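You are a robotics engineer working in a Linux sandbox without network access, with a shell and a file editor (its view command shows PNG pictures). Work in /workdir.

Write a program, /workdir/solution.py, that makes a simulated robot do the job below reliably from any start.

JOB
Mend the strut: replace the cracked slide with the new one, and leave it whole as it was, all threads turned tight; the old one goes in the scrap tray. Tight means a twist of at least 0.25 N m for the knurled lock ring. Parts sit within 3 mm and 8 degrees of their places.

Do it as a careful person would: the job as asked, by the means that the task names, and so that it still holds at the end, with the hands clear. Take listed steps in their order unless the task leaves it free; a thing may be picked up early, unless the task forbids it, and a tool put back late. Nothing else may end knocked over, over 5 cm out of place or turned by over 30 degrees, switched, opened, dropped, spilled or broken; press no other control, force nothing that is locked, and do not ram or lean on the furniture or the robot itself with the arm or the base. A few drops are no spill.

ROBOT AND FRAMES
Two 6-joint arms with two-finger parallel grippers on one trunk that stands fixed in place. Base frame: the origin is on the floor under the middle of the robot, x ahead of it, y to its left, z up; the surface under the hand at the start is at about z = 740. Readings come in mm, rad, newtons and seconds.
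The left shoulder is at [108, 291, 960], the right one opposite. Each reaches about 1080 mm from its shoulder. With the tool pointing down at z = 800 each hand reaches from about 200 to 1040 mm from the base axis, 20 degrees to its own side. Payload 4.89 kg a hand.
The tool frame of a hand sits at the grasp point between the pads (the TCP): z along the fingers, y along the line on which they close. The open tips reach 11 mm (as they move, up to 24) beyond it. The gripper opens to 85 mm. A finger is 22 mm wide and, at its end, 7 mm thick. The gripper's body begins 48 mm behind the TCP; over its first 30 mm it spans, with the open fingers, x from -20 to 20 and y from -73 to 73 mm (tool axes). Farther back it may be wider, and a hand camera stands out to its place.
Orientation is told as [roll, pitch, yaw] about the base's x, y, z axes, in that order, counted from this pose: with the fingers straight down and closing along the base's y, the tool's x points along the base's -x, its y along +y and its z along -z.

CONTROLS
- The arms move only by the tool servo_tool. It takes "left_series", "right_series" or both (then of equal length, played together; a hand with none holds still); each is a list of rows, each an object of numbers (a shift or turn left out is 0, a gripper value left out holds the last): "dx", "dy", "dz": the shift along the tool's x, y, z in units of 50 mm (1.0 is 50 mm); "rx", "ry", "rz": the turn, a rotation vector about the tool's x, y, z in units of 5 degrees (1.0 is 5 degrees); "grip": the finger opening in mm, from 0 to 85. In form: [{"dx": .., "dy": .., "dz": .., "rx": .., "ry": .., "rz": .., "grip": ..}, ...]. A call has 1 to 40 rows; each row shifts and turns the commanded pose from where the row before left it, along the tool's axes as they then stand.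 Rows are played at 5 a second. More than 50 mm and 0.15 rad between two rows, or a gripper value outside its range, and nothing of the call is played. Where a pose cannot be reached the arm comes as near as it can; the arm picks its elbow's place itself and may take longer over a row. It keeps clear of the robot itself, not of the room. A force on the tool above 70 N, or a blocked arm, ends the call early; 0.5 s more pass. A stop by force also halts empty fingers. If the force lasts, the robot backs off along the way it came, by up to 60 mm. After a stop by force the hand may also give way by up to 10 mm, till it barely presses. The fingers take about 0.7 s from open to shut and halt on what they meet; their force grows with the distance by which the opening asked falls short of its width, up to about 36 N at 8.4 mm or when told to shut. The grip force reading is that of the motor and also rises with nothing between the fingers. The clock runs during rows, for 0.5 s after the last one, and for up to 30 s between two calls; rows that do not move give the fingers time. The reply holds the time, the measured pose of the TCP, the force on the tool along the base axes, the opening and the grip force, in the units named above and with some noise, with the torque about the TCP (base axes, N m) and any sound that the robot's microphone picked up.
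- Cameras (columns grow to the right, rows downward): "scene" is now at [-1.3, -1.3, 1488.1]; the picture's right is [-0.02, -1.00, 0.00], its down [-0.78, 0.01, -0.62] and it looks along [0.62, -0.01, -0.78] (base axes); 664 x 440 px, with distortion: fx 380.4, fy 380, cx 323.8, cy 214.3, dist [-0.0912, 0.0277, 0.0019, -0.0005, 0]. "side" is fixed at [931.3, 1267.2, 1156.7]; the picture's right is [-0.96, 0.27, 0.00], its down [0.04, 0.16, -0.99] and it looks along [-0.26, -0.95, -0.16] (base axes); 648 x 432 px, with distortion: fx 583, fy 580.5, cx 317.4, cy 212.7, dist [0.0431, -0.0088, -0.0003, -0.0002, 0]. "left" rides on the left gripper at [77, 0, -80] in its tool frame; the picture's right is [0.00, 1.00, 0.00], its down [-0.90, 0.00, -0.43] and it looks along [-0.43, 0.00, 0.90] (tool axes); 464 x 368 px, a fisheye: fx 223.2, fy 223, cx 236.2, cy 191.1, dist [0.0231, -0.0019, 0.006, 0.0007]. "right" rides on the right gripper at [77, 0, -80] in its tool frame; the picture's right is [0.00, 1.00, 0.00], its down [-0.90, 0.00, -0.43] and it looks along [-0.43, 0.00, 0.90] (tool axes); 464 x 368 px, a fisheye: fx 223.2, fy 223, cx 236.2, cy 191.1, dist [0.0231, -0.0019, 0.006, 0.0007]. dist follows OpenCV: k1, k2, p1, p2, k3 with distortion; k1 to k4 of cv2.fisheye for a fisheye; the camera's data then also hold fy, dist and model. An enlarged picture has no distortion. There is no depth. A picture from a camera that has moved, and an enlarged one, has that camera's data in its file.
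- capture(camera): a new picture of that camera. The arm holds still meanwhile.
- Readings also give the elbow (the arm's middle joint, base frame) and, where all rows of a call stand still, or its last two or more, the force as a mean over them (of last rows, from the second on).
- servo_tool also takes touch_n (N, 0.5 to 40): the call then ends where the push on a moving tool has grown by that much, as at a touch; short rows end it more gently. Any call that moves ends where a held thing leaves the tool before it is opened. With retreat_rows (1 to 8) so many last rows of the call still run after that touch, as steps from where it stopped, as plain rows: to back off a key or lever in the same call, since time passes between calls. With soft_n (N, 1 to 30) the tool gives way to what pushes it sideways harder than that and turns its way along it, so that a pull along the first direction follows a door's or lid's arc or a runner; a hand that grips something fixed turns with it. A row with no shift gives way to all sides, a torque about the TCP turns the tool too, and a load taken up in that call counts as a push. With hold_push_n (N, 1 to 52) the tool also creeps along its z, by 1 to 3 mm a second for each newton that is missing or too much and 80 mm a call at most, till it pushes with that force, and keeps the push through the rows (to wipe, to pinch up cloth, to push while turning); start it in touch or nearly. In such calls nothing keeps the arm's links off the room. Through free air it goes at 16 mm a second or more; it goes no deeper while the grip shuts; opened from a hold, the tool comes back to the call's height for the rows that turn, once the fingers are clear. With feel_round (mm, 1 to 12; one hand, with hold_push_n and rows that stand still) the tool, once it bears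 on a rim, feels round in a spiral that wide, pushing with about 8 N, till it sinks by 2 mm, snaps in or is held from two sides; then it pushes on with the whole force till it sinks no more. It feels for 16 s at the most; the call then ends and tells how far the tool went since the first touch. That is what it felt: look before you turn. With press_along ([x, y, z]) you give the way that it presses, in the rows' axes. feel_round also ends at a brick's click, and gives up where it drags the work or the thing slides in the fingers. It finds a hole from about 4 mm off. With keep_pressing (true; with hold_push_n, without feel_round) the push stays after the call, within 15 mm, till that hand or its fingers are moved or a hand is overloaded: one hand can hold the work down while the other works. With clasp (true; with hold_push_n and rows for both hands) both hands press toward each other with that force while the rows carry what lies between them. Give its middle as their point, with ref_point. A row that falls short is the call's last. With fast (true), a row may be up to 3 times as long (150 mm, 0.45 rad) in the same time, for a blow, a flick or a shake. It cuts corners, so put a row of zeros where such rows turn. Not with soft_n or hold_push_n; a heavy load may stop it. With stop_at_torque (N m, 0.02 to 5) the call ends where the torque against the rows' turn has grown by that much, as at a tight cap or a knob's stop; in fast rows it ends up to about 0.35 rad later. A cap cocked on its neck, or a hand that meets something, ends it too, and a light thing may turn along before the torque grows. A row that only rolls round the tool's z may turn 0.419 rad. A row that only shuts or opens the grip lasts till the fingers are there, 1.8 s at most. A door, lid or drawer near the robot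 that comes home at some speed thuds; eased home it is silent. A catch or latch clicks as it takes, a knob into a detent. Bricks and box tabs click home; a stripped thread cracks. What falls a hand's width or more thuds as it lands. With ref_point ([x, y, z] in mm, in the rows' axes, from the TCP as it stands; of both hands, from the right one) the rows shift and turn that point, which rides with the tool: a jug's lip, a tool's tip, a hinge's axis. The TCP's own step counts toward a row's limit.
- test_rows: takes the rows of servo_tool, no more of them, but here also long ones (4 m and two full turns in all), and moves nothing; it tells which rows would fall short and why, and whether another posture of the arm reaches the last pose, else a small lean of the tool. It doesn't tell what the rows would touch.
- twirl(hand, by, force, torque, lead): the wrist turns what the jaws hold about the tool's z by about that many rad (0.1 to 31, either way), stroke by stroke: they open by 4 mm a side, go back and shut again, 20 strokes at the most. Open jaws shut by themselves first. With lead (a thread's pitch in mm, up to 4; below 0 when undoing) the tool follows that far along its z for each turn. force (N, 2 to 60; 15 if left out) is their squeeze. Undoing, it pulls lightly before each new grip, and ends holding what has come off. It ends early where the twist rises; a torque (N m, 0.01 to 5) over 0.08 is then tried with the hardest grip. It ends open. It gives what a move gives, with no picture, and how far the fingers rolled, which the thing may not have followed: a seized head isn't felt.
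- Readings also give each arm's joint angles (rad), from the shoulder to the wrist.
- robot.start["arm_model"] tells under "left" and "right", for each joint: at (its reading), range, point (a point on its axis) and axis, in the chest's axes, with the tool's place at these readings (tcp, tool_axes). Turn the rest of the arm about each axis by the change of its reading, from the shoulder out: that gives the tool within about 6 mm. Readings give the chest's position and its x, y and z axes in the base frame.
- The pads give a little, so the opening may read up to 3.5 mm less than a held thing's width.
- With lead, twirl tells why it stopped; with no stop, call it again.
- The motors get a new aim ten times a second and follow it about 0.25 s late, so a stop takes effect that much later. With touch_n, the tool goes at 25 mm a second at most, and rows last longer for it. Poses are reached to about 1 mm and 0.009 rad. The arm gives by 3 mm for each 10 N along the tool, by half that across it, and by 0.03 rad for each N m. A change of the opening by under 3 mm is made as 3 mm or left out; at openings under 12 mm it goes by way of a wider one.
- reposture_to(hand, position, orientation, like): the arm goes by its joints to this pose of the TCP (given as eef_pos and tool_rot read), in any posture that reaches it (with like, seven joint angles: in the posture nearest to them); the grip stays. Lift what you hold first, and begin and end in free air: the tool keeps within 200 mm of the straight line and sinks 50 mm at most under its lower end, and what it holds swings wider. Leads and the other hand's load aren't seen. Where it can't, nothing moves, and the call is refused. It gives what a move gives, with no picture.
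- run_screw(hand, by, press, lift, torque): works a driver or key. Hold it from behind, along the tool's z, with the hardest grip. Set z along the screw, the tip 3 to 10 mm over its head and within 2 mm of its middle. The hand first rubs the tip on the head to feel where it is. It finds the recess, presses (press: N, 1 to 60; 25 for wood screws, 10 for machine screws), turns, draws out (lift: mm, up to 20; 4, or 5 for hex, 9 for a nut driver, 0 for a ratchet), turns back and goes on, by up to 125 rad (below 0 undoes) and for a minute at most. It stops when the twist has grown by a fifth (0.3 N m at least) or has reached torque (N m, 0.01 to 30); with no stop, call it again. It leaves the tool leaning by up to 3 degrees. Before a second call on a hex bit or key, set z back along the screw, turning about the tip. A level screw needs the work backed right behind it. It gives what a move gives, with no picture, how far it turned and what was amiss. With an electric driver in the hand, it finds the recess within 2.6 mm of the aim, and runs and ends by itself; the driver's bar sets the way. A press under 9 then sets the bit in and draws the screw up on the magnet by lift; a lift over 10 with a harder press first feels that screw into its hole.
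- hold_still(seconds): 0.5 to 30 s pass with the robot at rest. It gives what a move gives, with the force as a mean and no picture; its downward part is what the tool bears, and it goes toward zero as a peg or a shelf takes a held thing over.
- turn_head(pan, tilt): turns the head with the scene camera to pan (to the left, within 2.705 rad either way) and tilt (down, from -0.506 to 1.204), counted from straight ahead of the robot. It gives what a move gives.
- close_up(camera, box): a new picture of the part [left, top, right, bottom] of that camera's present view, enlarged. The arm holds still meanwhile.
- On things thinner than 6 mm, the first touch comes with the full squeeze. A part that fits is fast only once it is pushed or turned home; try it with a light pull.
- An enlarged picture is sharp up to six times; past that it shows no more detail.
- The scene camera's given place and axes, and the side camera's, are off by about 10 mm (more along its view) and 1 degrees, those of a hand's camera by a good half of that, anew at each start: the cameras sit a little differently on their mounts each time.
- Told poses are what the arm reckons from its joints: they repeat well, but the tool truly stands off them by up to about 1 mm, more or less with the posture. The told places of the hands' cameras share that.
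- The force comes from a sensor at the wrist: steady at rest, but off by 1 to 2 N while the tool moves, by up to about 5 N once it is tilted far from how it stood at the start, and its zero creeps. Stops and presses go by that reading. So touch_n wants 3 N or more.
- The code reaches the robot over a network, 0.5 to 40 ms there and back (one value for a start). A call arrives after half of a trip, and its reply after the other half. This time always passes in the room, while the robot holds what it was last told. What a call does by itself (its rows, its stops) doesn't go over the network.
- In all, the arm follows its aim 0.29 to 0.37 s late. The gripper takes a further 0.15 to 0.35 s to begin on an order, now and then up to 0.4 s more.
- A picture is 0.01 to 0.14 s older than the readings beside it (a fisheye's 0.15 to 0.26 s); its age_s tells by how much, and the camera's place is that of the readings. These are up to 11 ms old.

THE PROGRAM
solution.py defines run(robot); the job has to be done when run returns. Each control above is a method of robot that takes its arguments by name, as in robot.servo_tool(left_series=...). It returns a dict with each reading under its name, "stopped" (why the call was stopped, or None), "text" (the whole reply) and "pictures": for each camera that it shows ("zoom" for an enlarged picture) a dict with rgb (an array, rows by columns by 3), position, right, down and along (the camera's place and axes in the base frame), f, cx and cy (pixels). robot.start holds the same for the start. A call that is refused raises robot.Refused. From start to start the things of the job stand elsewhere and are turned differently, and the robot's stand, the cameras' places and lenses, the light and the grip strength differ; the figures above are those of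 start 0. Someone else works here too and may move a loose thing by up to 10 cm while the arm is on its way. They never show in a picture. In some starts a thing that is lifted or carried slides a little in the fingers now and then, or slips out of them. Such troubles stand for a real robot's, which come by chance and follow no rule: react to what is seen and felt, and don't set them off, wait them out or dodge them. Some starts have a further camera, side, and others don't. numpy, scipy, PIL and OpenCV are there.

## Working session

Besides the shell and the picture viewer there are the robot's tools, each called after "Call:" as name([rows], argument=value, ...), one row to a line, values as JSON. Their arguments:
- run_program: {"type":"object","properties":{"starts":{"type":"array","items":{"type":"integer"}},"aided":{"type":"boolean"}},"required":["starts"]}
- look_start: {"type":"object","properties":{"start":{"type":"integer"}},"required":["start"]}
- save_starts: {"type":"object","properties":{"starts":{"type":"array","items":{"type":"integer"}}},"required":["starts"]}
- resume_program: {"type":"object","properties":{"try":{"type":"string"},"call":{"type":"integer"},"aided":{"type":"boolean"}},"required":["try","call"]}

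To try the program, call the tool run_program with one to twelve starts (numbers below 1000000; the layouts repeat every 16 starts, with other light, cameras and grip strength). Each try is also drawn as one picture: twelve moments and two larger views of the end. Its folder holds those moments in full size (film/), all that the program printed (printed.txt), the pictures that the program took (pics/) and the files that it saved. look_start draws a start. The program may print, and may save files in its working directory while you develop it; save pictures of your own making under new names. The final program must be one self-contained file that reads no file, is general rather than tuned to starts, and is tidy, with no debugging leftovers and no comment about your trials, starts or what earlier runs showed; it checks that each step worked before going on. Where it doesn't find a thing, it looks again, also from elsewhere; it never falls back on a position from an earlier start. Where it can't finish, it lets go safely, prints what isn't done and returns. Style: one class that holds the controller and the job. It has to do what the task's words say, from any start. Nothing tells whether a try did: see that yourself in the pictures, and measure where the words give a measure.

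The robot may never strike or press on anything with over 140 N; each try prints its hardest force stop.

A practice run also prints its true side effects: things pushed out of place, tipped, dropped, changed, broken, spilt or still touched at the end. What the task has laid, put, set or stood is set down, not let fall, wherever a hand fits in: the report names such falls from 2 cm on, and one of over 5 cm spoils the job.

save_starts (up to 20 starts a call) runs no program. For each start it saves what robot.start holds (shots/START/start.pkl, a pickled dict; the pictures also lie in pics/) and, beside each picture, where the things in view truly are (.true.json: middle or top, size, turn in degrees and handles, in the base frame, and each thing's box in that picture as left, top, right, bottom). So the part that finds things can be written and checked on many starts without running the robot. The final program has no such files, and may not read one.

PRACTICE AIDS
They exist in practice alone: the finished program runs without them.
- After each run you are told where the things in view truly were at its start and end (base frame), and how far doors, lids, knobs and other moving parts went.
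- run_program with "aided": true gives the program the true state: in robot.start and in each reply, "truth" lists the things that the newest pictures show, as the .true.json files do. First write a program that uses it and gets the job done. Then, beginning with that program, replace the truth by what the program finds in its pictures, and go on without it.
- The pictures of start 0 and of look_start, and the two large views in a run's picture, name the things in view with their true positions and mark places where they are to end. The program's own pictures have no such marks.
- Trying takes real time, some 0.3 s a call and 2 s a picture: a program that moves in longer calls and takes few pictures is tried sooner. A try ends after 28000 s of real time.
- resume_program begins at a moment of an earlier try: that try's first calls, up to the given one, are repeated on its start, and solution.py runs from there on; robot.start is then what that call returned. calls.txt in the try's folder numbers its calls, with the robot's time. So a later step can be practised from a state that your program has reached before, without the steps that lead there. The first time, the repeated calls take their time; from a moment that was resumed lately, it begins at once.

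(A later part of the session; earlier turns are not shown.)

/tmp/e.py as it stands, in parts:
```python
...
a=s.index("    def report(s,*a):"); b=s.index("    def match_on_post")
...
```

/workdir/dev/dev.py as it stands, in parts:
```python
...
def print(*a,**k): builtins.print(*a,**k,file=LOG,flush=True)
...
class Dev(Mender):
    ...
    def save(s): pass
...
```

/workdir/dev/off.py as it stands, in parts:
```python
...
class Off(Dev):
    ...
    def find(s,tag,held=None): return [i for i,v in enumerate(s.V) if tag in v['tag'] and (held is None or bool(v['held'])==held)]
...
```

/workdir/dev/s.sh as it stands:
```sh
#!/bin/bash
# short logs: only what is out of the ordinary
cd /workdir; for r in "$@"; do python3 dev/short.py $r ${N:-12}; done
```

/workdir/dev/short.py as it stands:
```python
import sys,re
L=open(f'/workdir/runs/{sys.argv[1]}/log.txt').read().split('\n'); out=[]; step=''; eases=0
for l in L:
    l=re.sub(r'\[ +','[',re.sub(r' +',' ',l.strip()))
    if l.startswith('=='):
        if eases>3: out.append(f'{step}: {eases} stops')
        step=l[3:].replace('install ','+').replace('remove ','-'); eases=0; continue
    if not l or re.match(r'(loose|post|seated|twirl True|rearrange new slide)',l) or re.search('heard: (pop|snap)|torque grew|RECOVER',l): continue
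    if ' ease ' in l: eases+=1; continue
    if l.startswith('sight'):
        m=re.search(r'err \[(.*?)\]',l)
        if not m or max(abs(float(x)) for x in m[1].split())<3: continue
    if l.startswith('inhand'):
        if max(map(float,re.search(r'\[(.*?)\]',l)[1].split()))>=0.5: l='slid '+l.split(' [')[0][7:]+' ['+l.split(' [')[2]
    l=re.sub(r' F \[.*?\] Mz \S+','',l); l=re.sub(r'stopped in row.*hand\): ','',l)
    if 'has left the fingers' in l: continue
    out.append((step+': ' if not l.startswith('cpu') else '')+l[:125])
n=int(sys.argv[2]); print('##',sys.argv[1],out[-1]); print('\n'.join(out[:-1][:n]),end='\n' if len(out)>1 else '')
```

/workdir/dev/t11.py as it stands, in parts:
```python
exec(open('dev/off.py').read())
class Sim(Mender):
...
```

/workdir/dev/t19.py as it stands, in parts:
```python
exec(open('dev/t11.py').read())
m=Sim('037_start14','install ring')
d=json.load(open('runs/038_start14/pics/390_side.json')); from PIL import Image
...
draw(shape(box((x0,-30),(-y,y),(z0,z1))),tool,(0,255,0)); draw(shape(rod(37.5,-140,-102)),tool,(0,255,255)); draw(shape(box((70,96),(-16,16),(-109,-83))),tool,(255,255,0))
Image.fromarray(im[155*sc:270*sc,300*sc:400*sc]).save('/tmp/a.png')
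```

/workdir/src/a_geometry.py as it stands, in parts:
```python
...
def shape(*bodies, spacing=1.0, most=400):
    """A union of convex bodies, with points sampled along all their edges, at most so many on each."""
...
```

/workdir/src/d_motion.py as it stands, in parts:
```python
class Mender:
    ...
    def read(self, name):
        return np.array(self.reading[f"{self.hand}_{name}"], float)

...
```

Call:
run_program(starts=[17,36,37,38,39,40,41,42,43,44,45,46], aided=true)

```text
start 17: the program ran to its end; ended at 466 s after 232 calls; force stops 0; side effects: none; picture: runs/043_start17/film.png
truly, at the start (base frame, mm): new slide middle [1014.0, -188.0, 755.0], turned -25.0 degrees; brace tube middle [804.0, -195.0, 808.0], turned -180.0 degrees; brace pin middle [710.0, -184.0, 808.0], turned -180.0 degrees; spacer sleeve middle [680.0, -195.0, 833.0], turned -180.0 degrees; strap collar middle [670.0, -195.0, 851.0], turned -180.0 degrees; knurled lock ring middle [680.0, -195.0, 866.0], turned -180.0 degrees; eye cap middle [680.0, -195.0, 907.0], turned -180.0 degrees; cracked slide middle [694.0, -195.0, 807.0], turned -180.0 degrees; scrap tray top [386.0, -190.0, 744.0], turned -164.0 degrees; set screw box middle [390.0, -470.0, 762.0], turned 177.0 degrees
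truly, at the end (base frame, mm): new slide middle [1085.0, -147.0, 755.0], turned -27.0 degrees; brace tube middle [805.0, -101.0, 753.0], turned 180.0 degrees; brace pin middle [651.0, -94.0, 747.0], turned 180.0 degrees; spacer sleeve middle [588.0, -94.0, 751.0], turned -180.0 degrees; strap collar middle [790.0, -42.0, 747.0], turned -180.0 degrees; knurled lock ring middle [721.0, -41.0, 748.0], turned -144.0 degrees; eye cap middle [619.0, -33.0, 767.0], turned 180.0 degrees; cracked slide middle [386.0, -189.0, 759.0], turned -180.0 degrees; scrap tray top [386.0, -190.0, 744.0], turned -164.0 degrees; piping strip middle [1250.0, -266.0, 762.0], turned -180.0 degrees; piping strip middle [1250.0, -94.0, 762.0], turned -180.0 degrees; piping strip middle [1294.0, -265.0, 762.0], turned -180.0 degrees; piping strip middle [1294.0, -93.0, 762.0], turned -180.0 degrees; seam tape roll middle [1130.0, -460.0, 746.0], turned 90.0 degrees; strut leaflet middle [713.0, -395.0, 873.0], turned 171.0 degrees; vinyl bolster middle [1366.0, -179.0, 760.0], turned -180.0 degrees
FAILED RuntimeError('too many tries with the new slide')

start 36: the program ran to its end; ended at 814 s after 433 calls; force stops 0; side effects: none; picture: runs/043_start36/film.png
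truly, at the start (base frame, mm): new slide middle [1088.0, -260.0, 755.0], turned 111.0 degrees; brace tube middle [754.0, -345.0, 808.0], turned -180.0 degrees; brace pin middle [660.0, -334.0, 808.0], turned -180.0 degrees; spacer sleeve middle [630.0, -345.0, 833.0], turned -180.0 degrees; strap collar middle [620.0, -345.0, 851.0], turned -180.0 degrees; knurled lock ring middle [630.0, -345.0, 866.0], turned -180.0 degrees; eye cap middle [630.0, -345.0, 907.0], turned -180.0 degrees; cracked slide middle [644.0, -345.0, 807.0], turned -180.0 degrees; scrap tray top [385.0, -308.0, 744.0], turned 150.0 degrees; strut leaflet middle [632.0, -560.0, 873.0], turned -177.0 degrees
truly, at the end (base frame, mm): new slide middle [643.0, -346.0, 807.0], turned 178.0 degrees; brace tube middle [754.0, -346.0, 808.0], turned -180.0 degrees; brace pin middle [659.0, -336.0, 808.0], turned -179.0 degrees; spacer sleeve middle [631.0, -344.0, 833.0], turned 177.0 degrees; strap collar middle [620.0, -345.0, 851.0], turned 180.0 degrees; knurled lock ring middle [630.0, -345.0, 866.0], turned -118.0 degrees; eye cap middle [630.0, -345.0, 907.0], turned -180.0 degrees; cracked slide middle [384.0, -306.0, 759.0], turned -180.0 degrees; scrap tray top [385.0, -308.0, 744.0], turned 150.0 degrees; scrap tray middle [385.0, -308.0, 755.0], turned 150.0 degrees; set screw box middle [340.0, -620.0, 762.0], turned 177.0 degrees; strut leaflet middle [632.0, -560.0, 873.0], turned -177.0 degrees

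start 37: the program ran to its end; ended at 800 s after 440 calls; force stops 0; side effects: none; picture: runs/043_start37/film.png
truly, at the start (base frame, mm): new slide middle [1047.0, 408.0, 755.0], turned -136.0 degrees; brace tube middle [848.0, 218.0, 808.0], turned -135.0 degrees; brace pin middle [774.0, 159.0, 808.0], turned -135.0 degrees; spacer sleeve middle [760.0, 131.0, 833.0], turned -135.0 degrees; strap collar middle [753.0, 124.0, 851.0], turned -135.0 degrees; knurled lock ring middle [760.0, 131.0, 866.0], turned -135.0 degrees; eye cap middle [760.0, 131.0, 907.0], turned -135.0 degrees; cracked slide middle [770.0, 140.0, 807.0], turned -135.0 degrees; scrap tray top [622.0, -11.0, 744.0], turned -112.0 degrees; scrap tray middle [622.0, -11.0, 755.0], turned -112.0 degrees; set screw box middle [750.0, -269.0, 762.0], turned -138.0 degrees
truly, at the end (base frame, mm): new slide middle [770.0, 139.0, 807.0], turned -137.0 degrees; brace tube middle [849.0, 218.0, 808.0], turned -135.0 degrees; brace pin middle [775.0, 158.0, 808.0], turned -135.0 degrees; spacer sleeve middle [760.0, 131.0, 833.0], turned -135.0 degrees; strap collar middle [753.0, 123.0, 851.0], turned -136.0 degrees; knurled lock ring middle [760.0, 131.0, 866.0], turned -36.0 degrees; eye cap middle [760.0, 131.0, 907.0], turned -134.0 degrees; cracked slide middle [623.0, -11.0, 759.0], turned -135.0 degrees; scrap tray top [622.0, -11.0, 744.0], turned -112.0 degrees; scrap tray middle [622.0, -11.0, 755.0], turned -112.0 degrees; set screw box middle [750.0, -269.0, 762.0], turned -138.0 degrees; strut leaflet middle [1002.0, 69.0, 873.0], turned -131.0 degrees

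start 38: the program ran to its end; ended at 868 s after 450 calls; force stops 0; side effects: none; picture: runs/043_start38/film.png
truly, at the start (base frame, mm): new slide middle [773.0, 666.0, 755.0], turned -138.0 degrees; brace tube middle [777.0, 431.0, 808.0], turned -135.0 degrees; brace pin middle [703.0, 372.0, 808.0], turned -135.0 degrees; spacer sleeve middle [689.0, 343.0, 833.0], turned -135.0 degrees; strap collar middle [682.0, 336.0, 851.0], turned -135.0 degrees; knurled lock ring middle [689.0, 343.0, 866.0], turned -135.0 degrees; eye cap middle [689.0, 343.0, 907.0], turned -135.0 degrees; cracked slide middle [699.0, 353.0, 807.0], turned -135.0 degrees; scrap tray top [607.0, 189.0, 744.0], turned -145.0 degrees; scrap tray middle [607.0, 189.0, 755.0], turned -145.0 degrees; set screw box middle [679.0, -57.0, 762.0], turned -138.0 degrees
truly, at the end (base frame, mm): new slide middle [700.0, 352.0, 807.0], turned -137.0 degrees; brace tube middle [778.0, 430.0, 808.0], turned -135.0 degrees; brace pin middle [704.0, 371.0, 808.0], turned -135.0 degrees; spacer sleeve middle [689.0, 344.0, 833.0], turned -135.0 degrees; strap collar middle [682.0, 336.0, 851.0], turned -135.0 degrees; knurled lock ring middle [689.0, 343.0, 866.0], turned -34.0 degrees; eye cap middle [689.0, 343.0, 907.0], turned -135.0 degrees; cracked slide middle [606.0, 189.0, 759.0], turned -135.0 degrees; scrap tray top [607.0, 189.0, 744.0], turned -145.0 degrees; scrap tray middle [607.0, 189.0, 755.0], turned -145.0 degrees; set screw box middle [679.0, -57.0, 762.0], turned -138.0 degrees; strut leaflet middle [945.0, 298.0, 873.0], turned -139.0 degrees

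start 39: the program ran to its end; ended at 811 s after 430 calls; force stops 0; side effects: none; picture: runs/043_start39/film.png
truly, at the start (base frame, mm): new slide middle [1059.0, 521.0, 755.0], turned 177.0 degrees; brace tube middle [848.0, 289.0, 808.0], turned -135.0 degrees; brace pin middle [774.0, 230.0, 808.0], turned -135.0 degrees; spacer sleeve middle [760.0, 202.0, 833.0], turned -135.0 degrees; strap collar middle [753.0, 194.0, 851.0], turned -135.0 degrees; knurled lock ring middle [760.0, 202.0, 866.0], turned -135.0 degrees; eye cap middle [760.0, 202.0, 907.0], turned -135.0 degrees; cracked slide middle [770.0, 211.0, 807.0], turned -135.0 degrees; scrap tray top [585.0, 108.0, 744.0], turned -135.0 degrees; scrap tray middle [585.0, 108.0, 755.0], turned -135.0 degrees
truly, at the end (base frame, mm): new slide middle [771.0, 211.0, 807.0], turned -137.0 degrees; brace tube middle [849.0, 288.0, 808.0], turned -135.0 degrees; brace pin middle [775.0, 229.0, 808.0], turned -135.0 degrees; spacer sleeve middle [761.0, 201.0, 833.0], turned -135.0 degrees; strap collar middle [753.0, 194.0, 851.0], turned -135.0 degrees; knurled lock ring middle [760.0, 202.0, 866.0], turned -36.0 degrees; eye cap middle [760.0, 202.0, 907.0], turned -135.0 degrees; cracked slide middle [587.0, 108.0, 759.0], turned -135.0 degrees; scrap tray top [585.0, 108.0, 744.0], turned -135.0 degrees; scrap tray middle [585.0, 108.0, 755.0], turned -135.0 degrees; set screw box middle [750.0, -198.0, 762.0], turned -138.0 degrees; strut leaflet middle [979.0, 128.0, 873.0], turned -127.0 degrees

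start 40: the program ran to its end; ended at 2202 s after 826 calls; force stops 0; side effects: none; picture: runs/043_start40/film.png
truly, at the start (base frame, mm): new slide middle [1052.0, -302.0, 755.0], turned 21.0 degrees; brace tube middle [854.0, -345.0, 808.0], turned -180.0 degrees; brace pin middle [760.0, -334.0, 808.0], turned -180.0 degrees; spacer sleeve middle [730.0, -345.0, 833.0], turned -180.0 degrees; strap collar middle [720.0, -345.0, 851.0], turned -180.0 degrees; knurled lock ring middle [730.0, -345.0, 866.0], turned -180.0 degrees; eye cap middle [730.0, -345.0, 907.0], turned -180.0 degrees; cracked slide middle [744.0, -345.0, 807.0], turned -180.0 degrees; scrap tray top [493.0, -437.0, 744.0], turned -140.0 degrees; scrap tray middle [493.0, -437.0, 755.0], turned -140.0 degrees; set screw box middle [440.0, -620.0, 762.0], turned 177.0 degrees
truly, at the end (base frame, mm): new slide middle [743.0, -345.0, 807.0], turned 178.0 degrees; brace tube middle [853.0, -346.0, 808.0], turned -180.0 degrees; brace pin middle [760.0, -327.0, 807.0], turned -180.0 degrees; spacer sleeve middle [730.0, -345.0, 833.0], turned 178.0 degrees; strap collar middle [741.0, -347.0, 851.0], turned -17.0 degrees; knurled lock ring middle [731.0, -344.0, 866.0], turned -125.0 degrees; eye cap middle [668.0, -186.0, 767.0], turned 180.0 degrees; cracked slide middle [493.0, -436.0, 759.0], turned 180.0 degrees; scrap tray top [493.0, -437.0, 744.0], turned -140.0 degrees; strut leaflet middle [849.0, -595.0, 873.0], turned -179.0 degrees; scrap tray middle [493.0, -437.0, 755.0], turned -140.0 degrees; set screw box middle [440.0, -620.0, 762.0], turned 177.0 degrees
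FAILED RuntimeError('too many tries with the ring')

start 41: the program ran to its end; ended at 801 s after 419 calls; force stops 0; side effects: none; picture: runs/043_start41/film.png
truly, at the start (base frame, mm): new slide middle [886.0, 484.0, 755.0], turned 31.0 degrees; brace tube middle [777.0, 218.0, 808.0], turned -135.0 degrees; brace pin middle [703.0, 159.0, 808.0], turned -135.0 degrees; spacer sleeve middle [689.0, 131.0, 833.0], turned -135.0 degrees; strap collar middle [682.0, 124.0, 851.0], turned -135.0 degrees; knurled lock ring middle [689.0, 131.0, 866.0], turned -135.0 degrees; eye cap middle [689.0, 131.0, 907.0], turned -135.0 degrees; cracked slide middle [699.0, 140.0, 807.0], turned -135.0 degrees; scrap tray top [459.0, -78.0, 744.0], turned -132.0 degrees; scrap tray middle [459.0, -78.0, 755.0], turned -132.0 degrees
truly, at the end (base frame, mm): new slide middle [699.0, 139.0, 807.0], turned -136.0 degrees; brace tube middle [777.0, 218.0, 808.0], turned -135.0 degrees; brace pin middle [704.0, 158.0, 808.0], turned -135.0 degrees; spacer sleeve middle [690.0, 131.0, 833.0], turned -135.0 degrees; strap collar middle [682.0, 124.0, 851.0], turned -135.0 degrees; knurled lock ring middle [689.0, 131.0, 866.0], turned 2.0 degrees; eye cap middle [689.0, 131.0, 907.0], turned -135.0 degrees; cracked slide middle [458.0, -77.0, 759.0], turned -135.0 degrees; scrap tray top [459.0, -78.0, 744.0], turned -132.0 degrees; scrap tray middle [459.0, -78.0, 755.0], turned -132.0 degrees; set screw box middle [679.0, -269.0, 762.0], turned -138.0 degrees; strut leaflet middle [900.0, 40.0, 873.0], turned -142.0 degrees

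start 42: the program ran to its end; ended at 832 s after 440 calls; force stops 0; side effects: none; picture: runs/043_start42/film.png
truly, at the start (base frame, mm): new slide middle [943.0, -52.0, 755.0], turned -153.0 degrees; brace tube middle [804.0, -195.0, 808.0], turned -180.0 degrees; brace pin middle [710.0, -184.0, 808.0], turned -180.0 degrees; spacer sleeve middle [680.0, -195.0, 833.0], turned -180.0 degrees; strap collar middle [670.0, -195.0, 851.0], turned -180.0 degrees; knurled lock ring middle [680.0, -195.0, 866.0], turned -180.0 degrees; eye cap middle [680.0, -195.0, 907.0], turned -180.0 degrees; cracked slide middle [694.0, -195.0, 807.0], turned -180.0 degrees; scrap tray top [381.0, -78.0, 744.0], turned 161.0 degrees; strut leaflet middle [684.0, -398.0, 873.0], turned -176.0 degrees; set screw box middle [390.0, -470.0, 762.0], turned 177.0 degrees; scrap tray middle [381.0, -78.0, 755.0], turned 161.0 degrees
truly, at the end (base frame, mm): new slide middle [693.0, -195.0, 807.0], turned 178.0 degrees; brace tube middle [804.0, -195.0, 808.0], turned -179.0 degrees; brace pin middle [709.0, -185.0, 808.0], turned -180.0 degrees; spacer sleeve middle [680.0, -195.0, 833.0], turned -179.0 degrees; strap collar middle [670.0, -195.0, 851.0], turned 180.0 degrees; knurled lock ring middle [680.0, -195.0, 866.0], turned -120.0 degrees; eye cap middle [680.0, -195.0, 907.0], turned -180.0 degrees; cracked slide middle [380.0, -77.0, 759.0], turned 180.0 degrees; scrap tray top [381.0, -78.0, 744.0], turned 161.0 degrees; scrap tray middle [381.0, -78.0, 755.0], turned 161.0 degrees; set screw box middle [390.0, -470.0, 762.0], turned 177.0 degrees; strut leaflet middle [684.0, -398.0, 873.0], turned -176.0 degrees

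start 43: the program ran to its end; ended at 945 s after 493 calls; force stops 0; side effects: none; picture: runs/043_start43/film.png
truly, at the start (base frame, mm): new slide middle [751.0, -274.0, 755.0], turned 117.0 degrees; brace tube middle [804.0, -195.0, 808.0], turned -180.0 degrees; brace pin middle [710.0, -184.0, 808.0], turned -180.0 degrees; spacer sleeve middle [680.0, -195.0, 833.0], turned -180.0 degrees; strap collar middle [670.0, -195.0, 851.0], turned -180.0 degrees; knurled lock ring middle [680.0, -195.0, 866.0], turned -180.0 degrees; eye cap middle [680.0, -195.0, 907.0], turned -180.0 degrees; cracked slide middle [694.0, -195.0, 807.0], turned -180.0 degrees; scrap tray top [416.0, -183.0, 744.0], turned -158.0 degrees; strut leaflet middle [789.0, -435.0, 873.0], turned 179.0 degrees; set screw box middle [390.0, -470.0, 762.0], turned 177.0 degrees
truly, at the end (base frame, mm): new slide middle [693.0, -196.0, 807.0], turned 178.0 degrees; brace tube middle [804.0, -196.0, 808.0], turned -180.0 degrees; brace pin middle [710.0, -185.0, 808.0], turned -179.0 degrees; spacer sleeve middle [681.0, -195.0, 833.0], turned 178.0 degrees; strap collar middle [670.0, -194.0, 851.0], turned -180.0 degrees; knurled lock ring middle [680.0, -195.0, 866.0], turned -152.0 degrees; eye cap middle [680.0, -195.0, 907.0], turned -180.0 degrees; cracked slide middle [416.0, -181.0, 759.0], turned -180.0 degrees; scrap tray top [416.0, -183.0, 744.0], turned -158.0 degrees; scrap tray middle [416.0, -183.0, 755.0], turned -158.0 degrees; set screw box middle [390.0, -470.0, 762.0], turned 177.0 degrees; strut leaflet middle [789.0, -435.0, 873.0], turned 179.0 degrees

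start 44: the program ran to its end; ended at 774 s after 420 calls; force stops 0; side effects: none; picture: runs/043_start44/film.png
truly, at the start (base frame, mm): new slide middle [813.0, 390.0, 755.0], turned 49.0 degrees; brace tube middle [777.0, 218.0, 808.0], turned -135.0 degrees; brace pin middle [703.0, 159.0, 808.0], turned -135.0 degrees; spacer sleeve middle [689.0, 131.0, 833.0], turned -135.0 degrees; strap collar middle [682.0, 124.0, 851.0], turned -135.0 degrees; knurled lock ring middle [689.0, 131.0, 866.0], turned -135.0 degrees; eye cap middle [689.0, 131.0, 907.0], turned -135.0 degrees; cracked slide middle [699.0, 140.0, 807.0], turned -135.0 degrees; scrap tray top [490.0, 33.0, 744.0], turned -151.0 degrees; set screw box middle [679.0, -269.0, 762.0], turned -138.0 degrees; scrap tray middle [490.0, 33.0, 755.0], turned -151.0 degrees
truly, at the end (base frame, mm): new slide middle [699.0, 139.0, 807.0], turned -137.0 degrees; brace tube middle [778.0, 218.0, 808.0], turned -135.0 degrees; brace pin middle [704.0, 158.0, 808.0], turned -135.0 degrees; spacer sleeve middle [690.0, 131.0, 833.0], turned -135.0 degrees; strap collar middle [682.0, 123.0, 851.0], turned -135.0 degrees; knurled lock ring middle [689.0, 131.0, 866.0], turned 2.0 degrees; eye cap middle [689.0, 131.0, 907.0], turned -135.0 degrees; cracked slide middle [489.0, 33.0, 759.0], turned -135.0 degrees; scrap tray top [490.0, 33.0, 744.0], turned -151.0 degrees; scrap tray middle [490.0, 33.0, 755.0], turned -151.0 degrees; set screw box middle [679.0, -269.0, 762.0], turned -138.0 degrees; strut leaflet middle [885.0, 34.0, 873.0], turned -131.0 degrees

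start 45: the program ran to its end; ended at 848 s after 442 calls; force stops 0; side effects: none; picture: runs/043_start45/film.png
truly, at the start (base frame, mm): new slide middle [1057.0, -206.0, 755.0], turned 110.0 degrees; brace tube middle [854.0, -245.0, 808.0], turned 180.0 degrees; brace pin middle [760.0, -234.0, 808.0], turned -180.0 degrees; spacer sleeve middle [730.0, -245.0, 833.0], turned 180.0 degrees; strap collar middle [720.0, -245.0, 851.0], turned 180.0 degrees; knurled lock ring middle [730.0, -245.0, 866.0], turned -180.0 degrees; eye cap middle [730.0, -245.0, 907.0], turned -180.0 degrees; cracked slide middle [744.0, -245.0, 807.0], turned 180.0 degrees; scrap tray top [456.0, -253.0, 744.0], turned 178.0 degrees; set screw box middle [440.0, -520.0, 762.0], turned 177.0 degrees; strut leaflet middle [810.0, -452.0, 873.0], turned -168.0 degrees
truly, at the end (base frame, mm): new slide middle [743.0, -246.0, 807.0], turned 178.0 degrees; brace tube middle [854.0, -246.0, 808.0], turned -180.0 degrees; brace pin middle [759.0, -236.0, 808.0], turned -179.0 degrees; spacer sleeve middle [730.0, -244.0, 833.0], turned 179.0 degrees; strap collar middle [720.0, -244.0, 851.0], turned 180.0 degrees; knurled lock ring middle [730.0, -245.0, 866.0], turned -116.0 degrees; eye cap middle [730.0, -245.0, 907.0], turned 180.0 degrees; cracked slide middle [457.0, -253.0, 759.0], turned -180.0 degrees; scrap tray top [456.0, -253.0, 744.0], turned 178.0 degrees; scrap tray middle [456.0, -253.0, 755.0], turned 178.0 degrees; set screw box middle [440.0, -520.0, 762.0], turned 177.0 degrees; strut leaflet middle [810.0, -452.0, 873.0], turned -168.0 degrees

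start 46: the program ran to its end; ended at 835 s after 442 calls; force stops 0; side effects: none; picture: runs/043_start46/film.png
truly, at the start (base frame, mm): new slide middle [993.0, 499.0, 755.0], turned 26.0 degrees; brace tube middle [777.0, 289.0, 808.0], turned -135.0 degrees; brace pin middle [703.0, 230.0, 808.0], turned -135.0 degrees; spacer sleeve middle [689.0, 202.0, 833.0], turned -135.0 degrees; strap collar middle [682.0, 194.0, 851.0], turned -135.0 degrees; knurled lock ring middle [689.0, 202.0, 866.0], turned -135.0 degrees; eye cap middle [689.0, 202.0, 907.0], turned -135.0 degrees; cracked slide middle [699.0, 211.0, 807.0], turned -135.0 degrees; scrap tray top [492.0, 32.0, 744.0], turned -148.0 degrees; scrap tray middle [492.0, 32.0, 755.0], turned -148.0 degrees
truly, at the end (base frame, mm): new slide middle [699.0, 210.0, 807.0], turned -137.0 degrees; brace tube middle [778.0, 288.0, 808.0], turned -135.0 degrees; brace pin middle [704.0, 229.0, 808.0], turned -135.0 degrees; spacer sleeve middle [690.0, 202.0, 833.0], turned -136.0 degrees; strap collar middle [683.0, 194.0, 851.0], turned -135.0 degrees; knurled lock ring middle [689.0, 202.0, 866.0], turned -35.0 degrees; eye cap middle [689.0, 202.0, 907.0], turned -135.0 degrees; cracked slide middle [492.0, 32.0, 759.0], turned -135.0 degrees; scrap tray top [492.0, 32.0, 744.0], turned -148.0 degrees; scrap tray middle [492.0, 32.0, 755.0], turned -148.0 degrees; set screw box middle [679.0, -198.0, 762.0], turned -138.0 degrees; strut leaflet middle [909.0, 185.0, 873.0], turned -136.0 degrees
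```

```bash
cd /workdir; dev/s.sh $(cd runs; ls -d 043_*)
```

```text
## 043_start17 cpu 51 t 466.4 rss 377
375s +new slide: NOT THERE new slide
375s +new slide: HUNT new slide [417.2 41.9 -0.4] [153. 0. -0.] err [0.8 0.7 -0.8] -0 tilt 0
375s +new slide: new slide: the new slide lies where the fingers can't take it
419s +new slide: new slide: the new slide lies where the fingers can't take it
427s +new slide: new slide: the new slide lies where the fingers can't take it
434s +new slide: new slide: the new slide lies where the fingers can't take it
441s +new slide: new slide: the new slide lies where the fingers can't take it
447s +new slide: new slide: the new slide lies where the fingers can't take it
454s +new slide: new slide: the new slide lies where the fingers can't take it
460s +new slide: new slide: the new slide lies where the fingers can't take it
460s +new slide: Traceback (most recent call last):
460s +new slide: File "solution.py", line 1854, in guarded
## 043_start36 cpu 35 t 814.3 rss 355
734s +cap: 784.8 play fell short: p [-0.2 -0.9 253.2] [0.2 -0.1 0.3] w 0.0
## 043_start37 cpu 37 t 800.3 rss 376
## 043_start38 cpu 39 t 867.9 rss 377
98s -ring: slid ring [-1.9 0. 4.5 0. -1.3 -0. ]
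384s +new slide: new slide: the fingers have missed the new slide
404s +new slide: NOT THERE new slide
404s +new slide: HUNT new slide [257.7 108.2 -0.6] [1.6 -0. 0.1] err [0.7 1.5 -0.4] 1 tilt 0
## 043_start39 cpu 37 t 811.1 rss 377
## 043_start40 cpu 37 t 2201.5 rss 352
88s -ring: 169.6 play LOST : p [-84.5 -0.2 127. ] [0.2 0. 0.1] w 0.0 heard: thud | the held thing left the tool; the comma
88s -ring: HUNT ring [-98.6 29.8 -0.3] [-0. -0.2 0.9] err [1.6 -0.8 -1.2] 34 tilt 180
569s +ring: ring: the ring does not get tight
804s +ring: ring: the ring does not get tight
1002s +ring: ring: the ring does not get tight
1201s +ring: ring: the ring does not get tight
1410s +ring: ring: the ring does not get tight
1607s +ring: ring: the ring does not get tight
1806s +ring: ring: the ring does not get tight
2002s +ring: ring: the ring does not get tight
2002s +ring: Traceback (most recent call last):
2002s +ring: File "solution.py", line 1854, in guarded
## 043_start41 cpu 33 t 801.0 rss 377
717s +cap: 771.7 play fell short: p [-0.2 -0.1 252.8] [-0.1 0. -0.1] w 0.0
## 043_start42 cpu 38 t 832.0 rss 377
750s +cap: 801.2 play fell short: p [-0.1 0.7 253.1] [-0.3 0. 0.2] w 0.0
## 043_start43 cpu 43 t 944.8 rss 378
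386s +new slide: inhand new slide [0.43 0.49] [0.3 0. 0.1 -0. 0.1 0.3]
469s +tube: slid tube [0.2 0.8 2.2 3.5 -1.5 1.3]
469s +tube: sight tube [27.7 -1.7 70.1] [0.4 -0.7 -0.2] err [-1.3 0.6 3.2] 0 tilt 0
469s +tube: tube: the tube does not sit right
519s +tube: slid tube [0.2 0.7 0.5 3.6 -2. 1.5]
593s +spacer: 4 stops
639s +collar: NOT THERE collar
639s +collar: HUNT collar [195.8 140.5 1. ] [2. 0.8 0.1] err [-0.1 1.6 1.3] -0 tilt 0
856s +cap: 914.8 play fell short: p [0.2 0.3 253.3] [0.1 -0.1 -0. ] w 0.0
## 043_start44 cpu 33 t 774.3 rss 376
## 043_start45 cpu 41 t 848.0 rss 355
527s +spacer: NOT THERE spacer
527s +spacer: HUNT spacer [-110.7 162.5 0.7] [0. 0.1 0.2] err [-0.2 1. -0.1] 0 tilt 0
## 043_start46 cpu 40 t 834.9 rss 378
192s -collar: slid collar [0.7 -0. 0.3 -0.1 -4.6 -0.1]
374s +new slide: 394.6 play LOST : p [280.2 22.1 171.8] [-135.4 2.3 9.5] w 0.0 heard: thud | the held thing left the tool; the comma
374s +new slide: HUNT new slide [371. 30.5 -0.5] [-124.7 0.3 -0.1] err [1.1 -0.5 -1.4] 0 tilt 0
755s +cap: 806.6 play fell short: p [-0.3 -0.4 252.4] [0.1 0.2 0. ] w 0.0
```

```bash
cd /workdir; awk '/install ring/{p=1} p' runs/043_start40/log.txt | cut -c1-170 | head -24; python3 - <<'EOF'
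exec(open('dev/off.py').read())
from PIL import Image
ims=[]
for run in ('043_start40','043_start45'):
    o=Off(run); idx=o.find('install ring'); print(run,idx[:6],[o.V[i]['rgb'].shape for i in idx[:3]])
    ims.append([o.V[i]['rgb'] for i in idx[:3]])
W=Image.new('RGB',(3*420,2*420))
for r,row in enumerate(ims):
    for c,im in enumerate(row):
        h,w=im.shape[:2]; W.paste(Image.fromarray(im[h//6:5*h//6,w//6:5*w//6]).resize((420,420),Image.LANCZOS),(c*420,r*420))
W.save('/tmp/a.png')
EOF
```

```text
== 569s install ring
    loose ring 0.55 [-98.7  30.1   0.1] [-0.  -0.2  0.5] err [ 1.5 -0.5 -0.8] 34 tilt 180
    sight ring [-98.7  30.1   0.1] [-0.  -0.2  0.5] err [ 1.5 -0.5 -0.8] 34 tilt 180
    post ring 0.58 [  0.2  -0.2 118.1] [0.  0.1 0. ] err [ 0.4 -0.6 -0.7] 35 tilt 180
    sight ring [  0.2  -0.2 118.1] [0.  0.1 0. ] err [ 0.4 -0.6 -0.7] 35 tilt 180
ring: the ring does not get tight
799.3   RECOVER held None: p [ -0.4   0.1 146.3] [-123.5    0.    -0.1] F [-0.5  0.4  0.7] Mz 0.01 w 35.9 
== 804s install ring
ring: the ring does not get tight
997.7   RECOVER held None: p [ -0.3  -0.2 146.4] [-123.6    0.3   -0.3] F [-4.9  2.3  0.3] Mz 0.02 w 37.3 
== 1002s install ring
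ring: the ring does not get tight
1196.4   RECOVER held None: p [ -0.2   0.1 146.4] [-124.     0.    -0.2] F [-4.2  2.   1.1] Mz 0.03 w 35.9 
== 1201s install ring
ring: the ring does not get tight
1405.8   RECOVER held None: p [ -0.4  -0.1 146.5] [-123.6    0.    -0.1] F [-1.5  0.4  1. ] Mz 0.02 w 35.9 
== 1410s install ring
ring: the ring does not get tight
1602.7   RECOVER held None: p [ -0.4  -0.3 146.7] [-124.     0.1   -0.3] F [-4.2  0.8  0.7] Mz 0.02 w 35.9 
== 1607s install ring
ring: the ring does not get tight
1802.0   RECOVER held None: p [ -0.1   0.1 146.6] [-123.6    0.3    0.1] F [-0.3  0.7  0.7] Mz -0.01 w 35.9 
== 1806s install ring
ring: the ring does not get tight
043_start40 [65, 66, 67, 68, 69] [(464, 464, 3), (464, 464, 3), (464, 464, 3)]
043_start45 [71, 72, 73, 74, 75, 76] [(464, 464, 3), (464, 464, 3), (464, 464, 3)]
```

View /tmp/a.png

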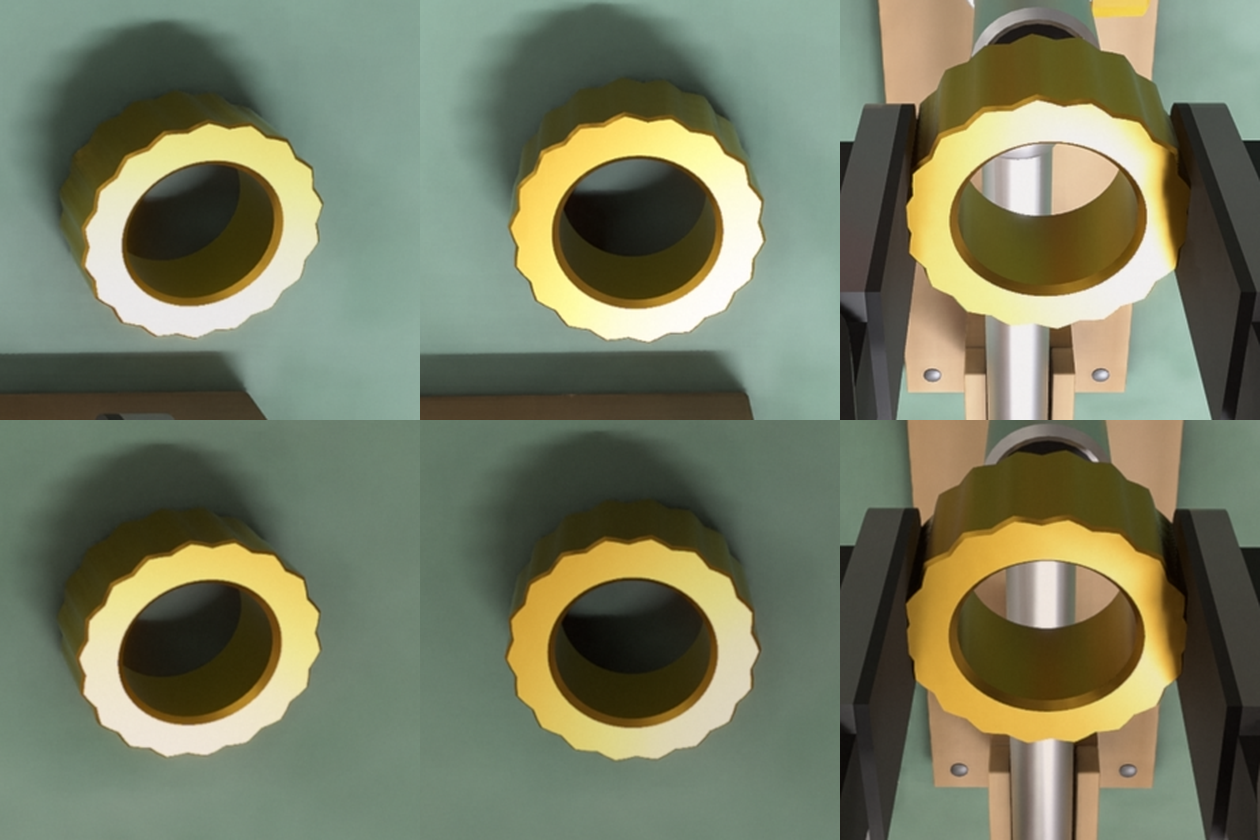

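```bash
cd /workdir; wc -l src/*; cat mk.sh
```

```text
  122 src/a_geometry.py
  238 src/b_vision.py
  259 src/c_models.py
  238 src/d_motion.py
  103 src/e_survey.py
  438 src/f_parts.py
  350 src/g_job.py
   10 src/h_run.py
 1758 total
#!/bin/bash
# ./mk.sh [dev files]: builds solution.py from src/ plus dev files
cat src/*.py "$@" > solution.py
```

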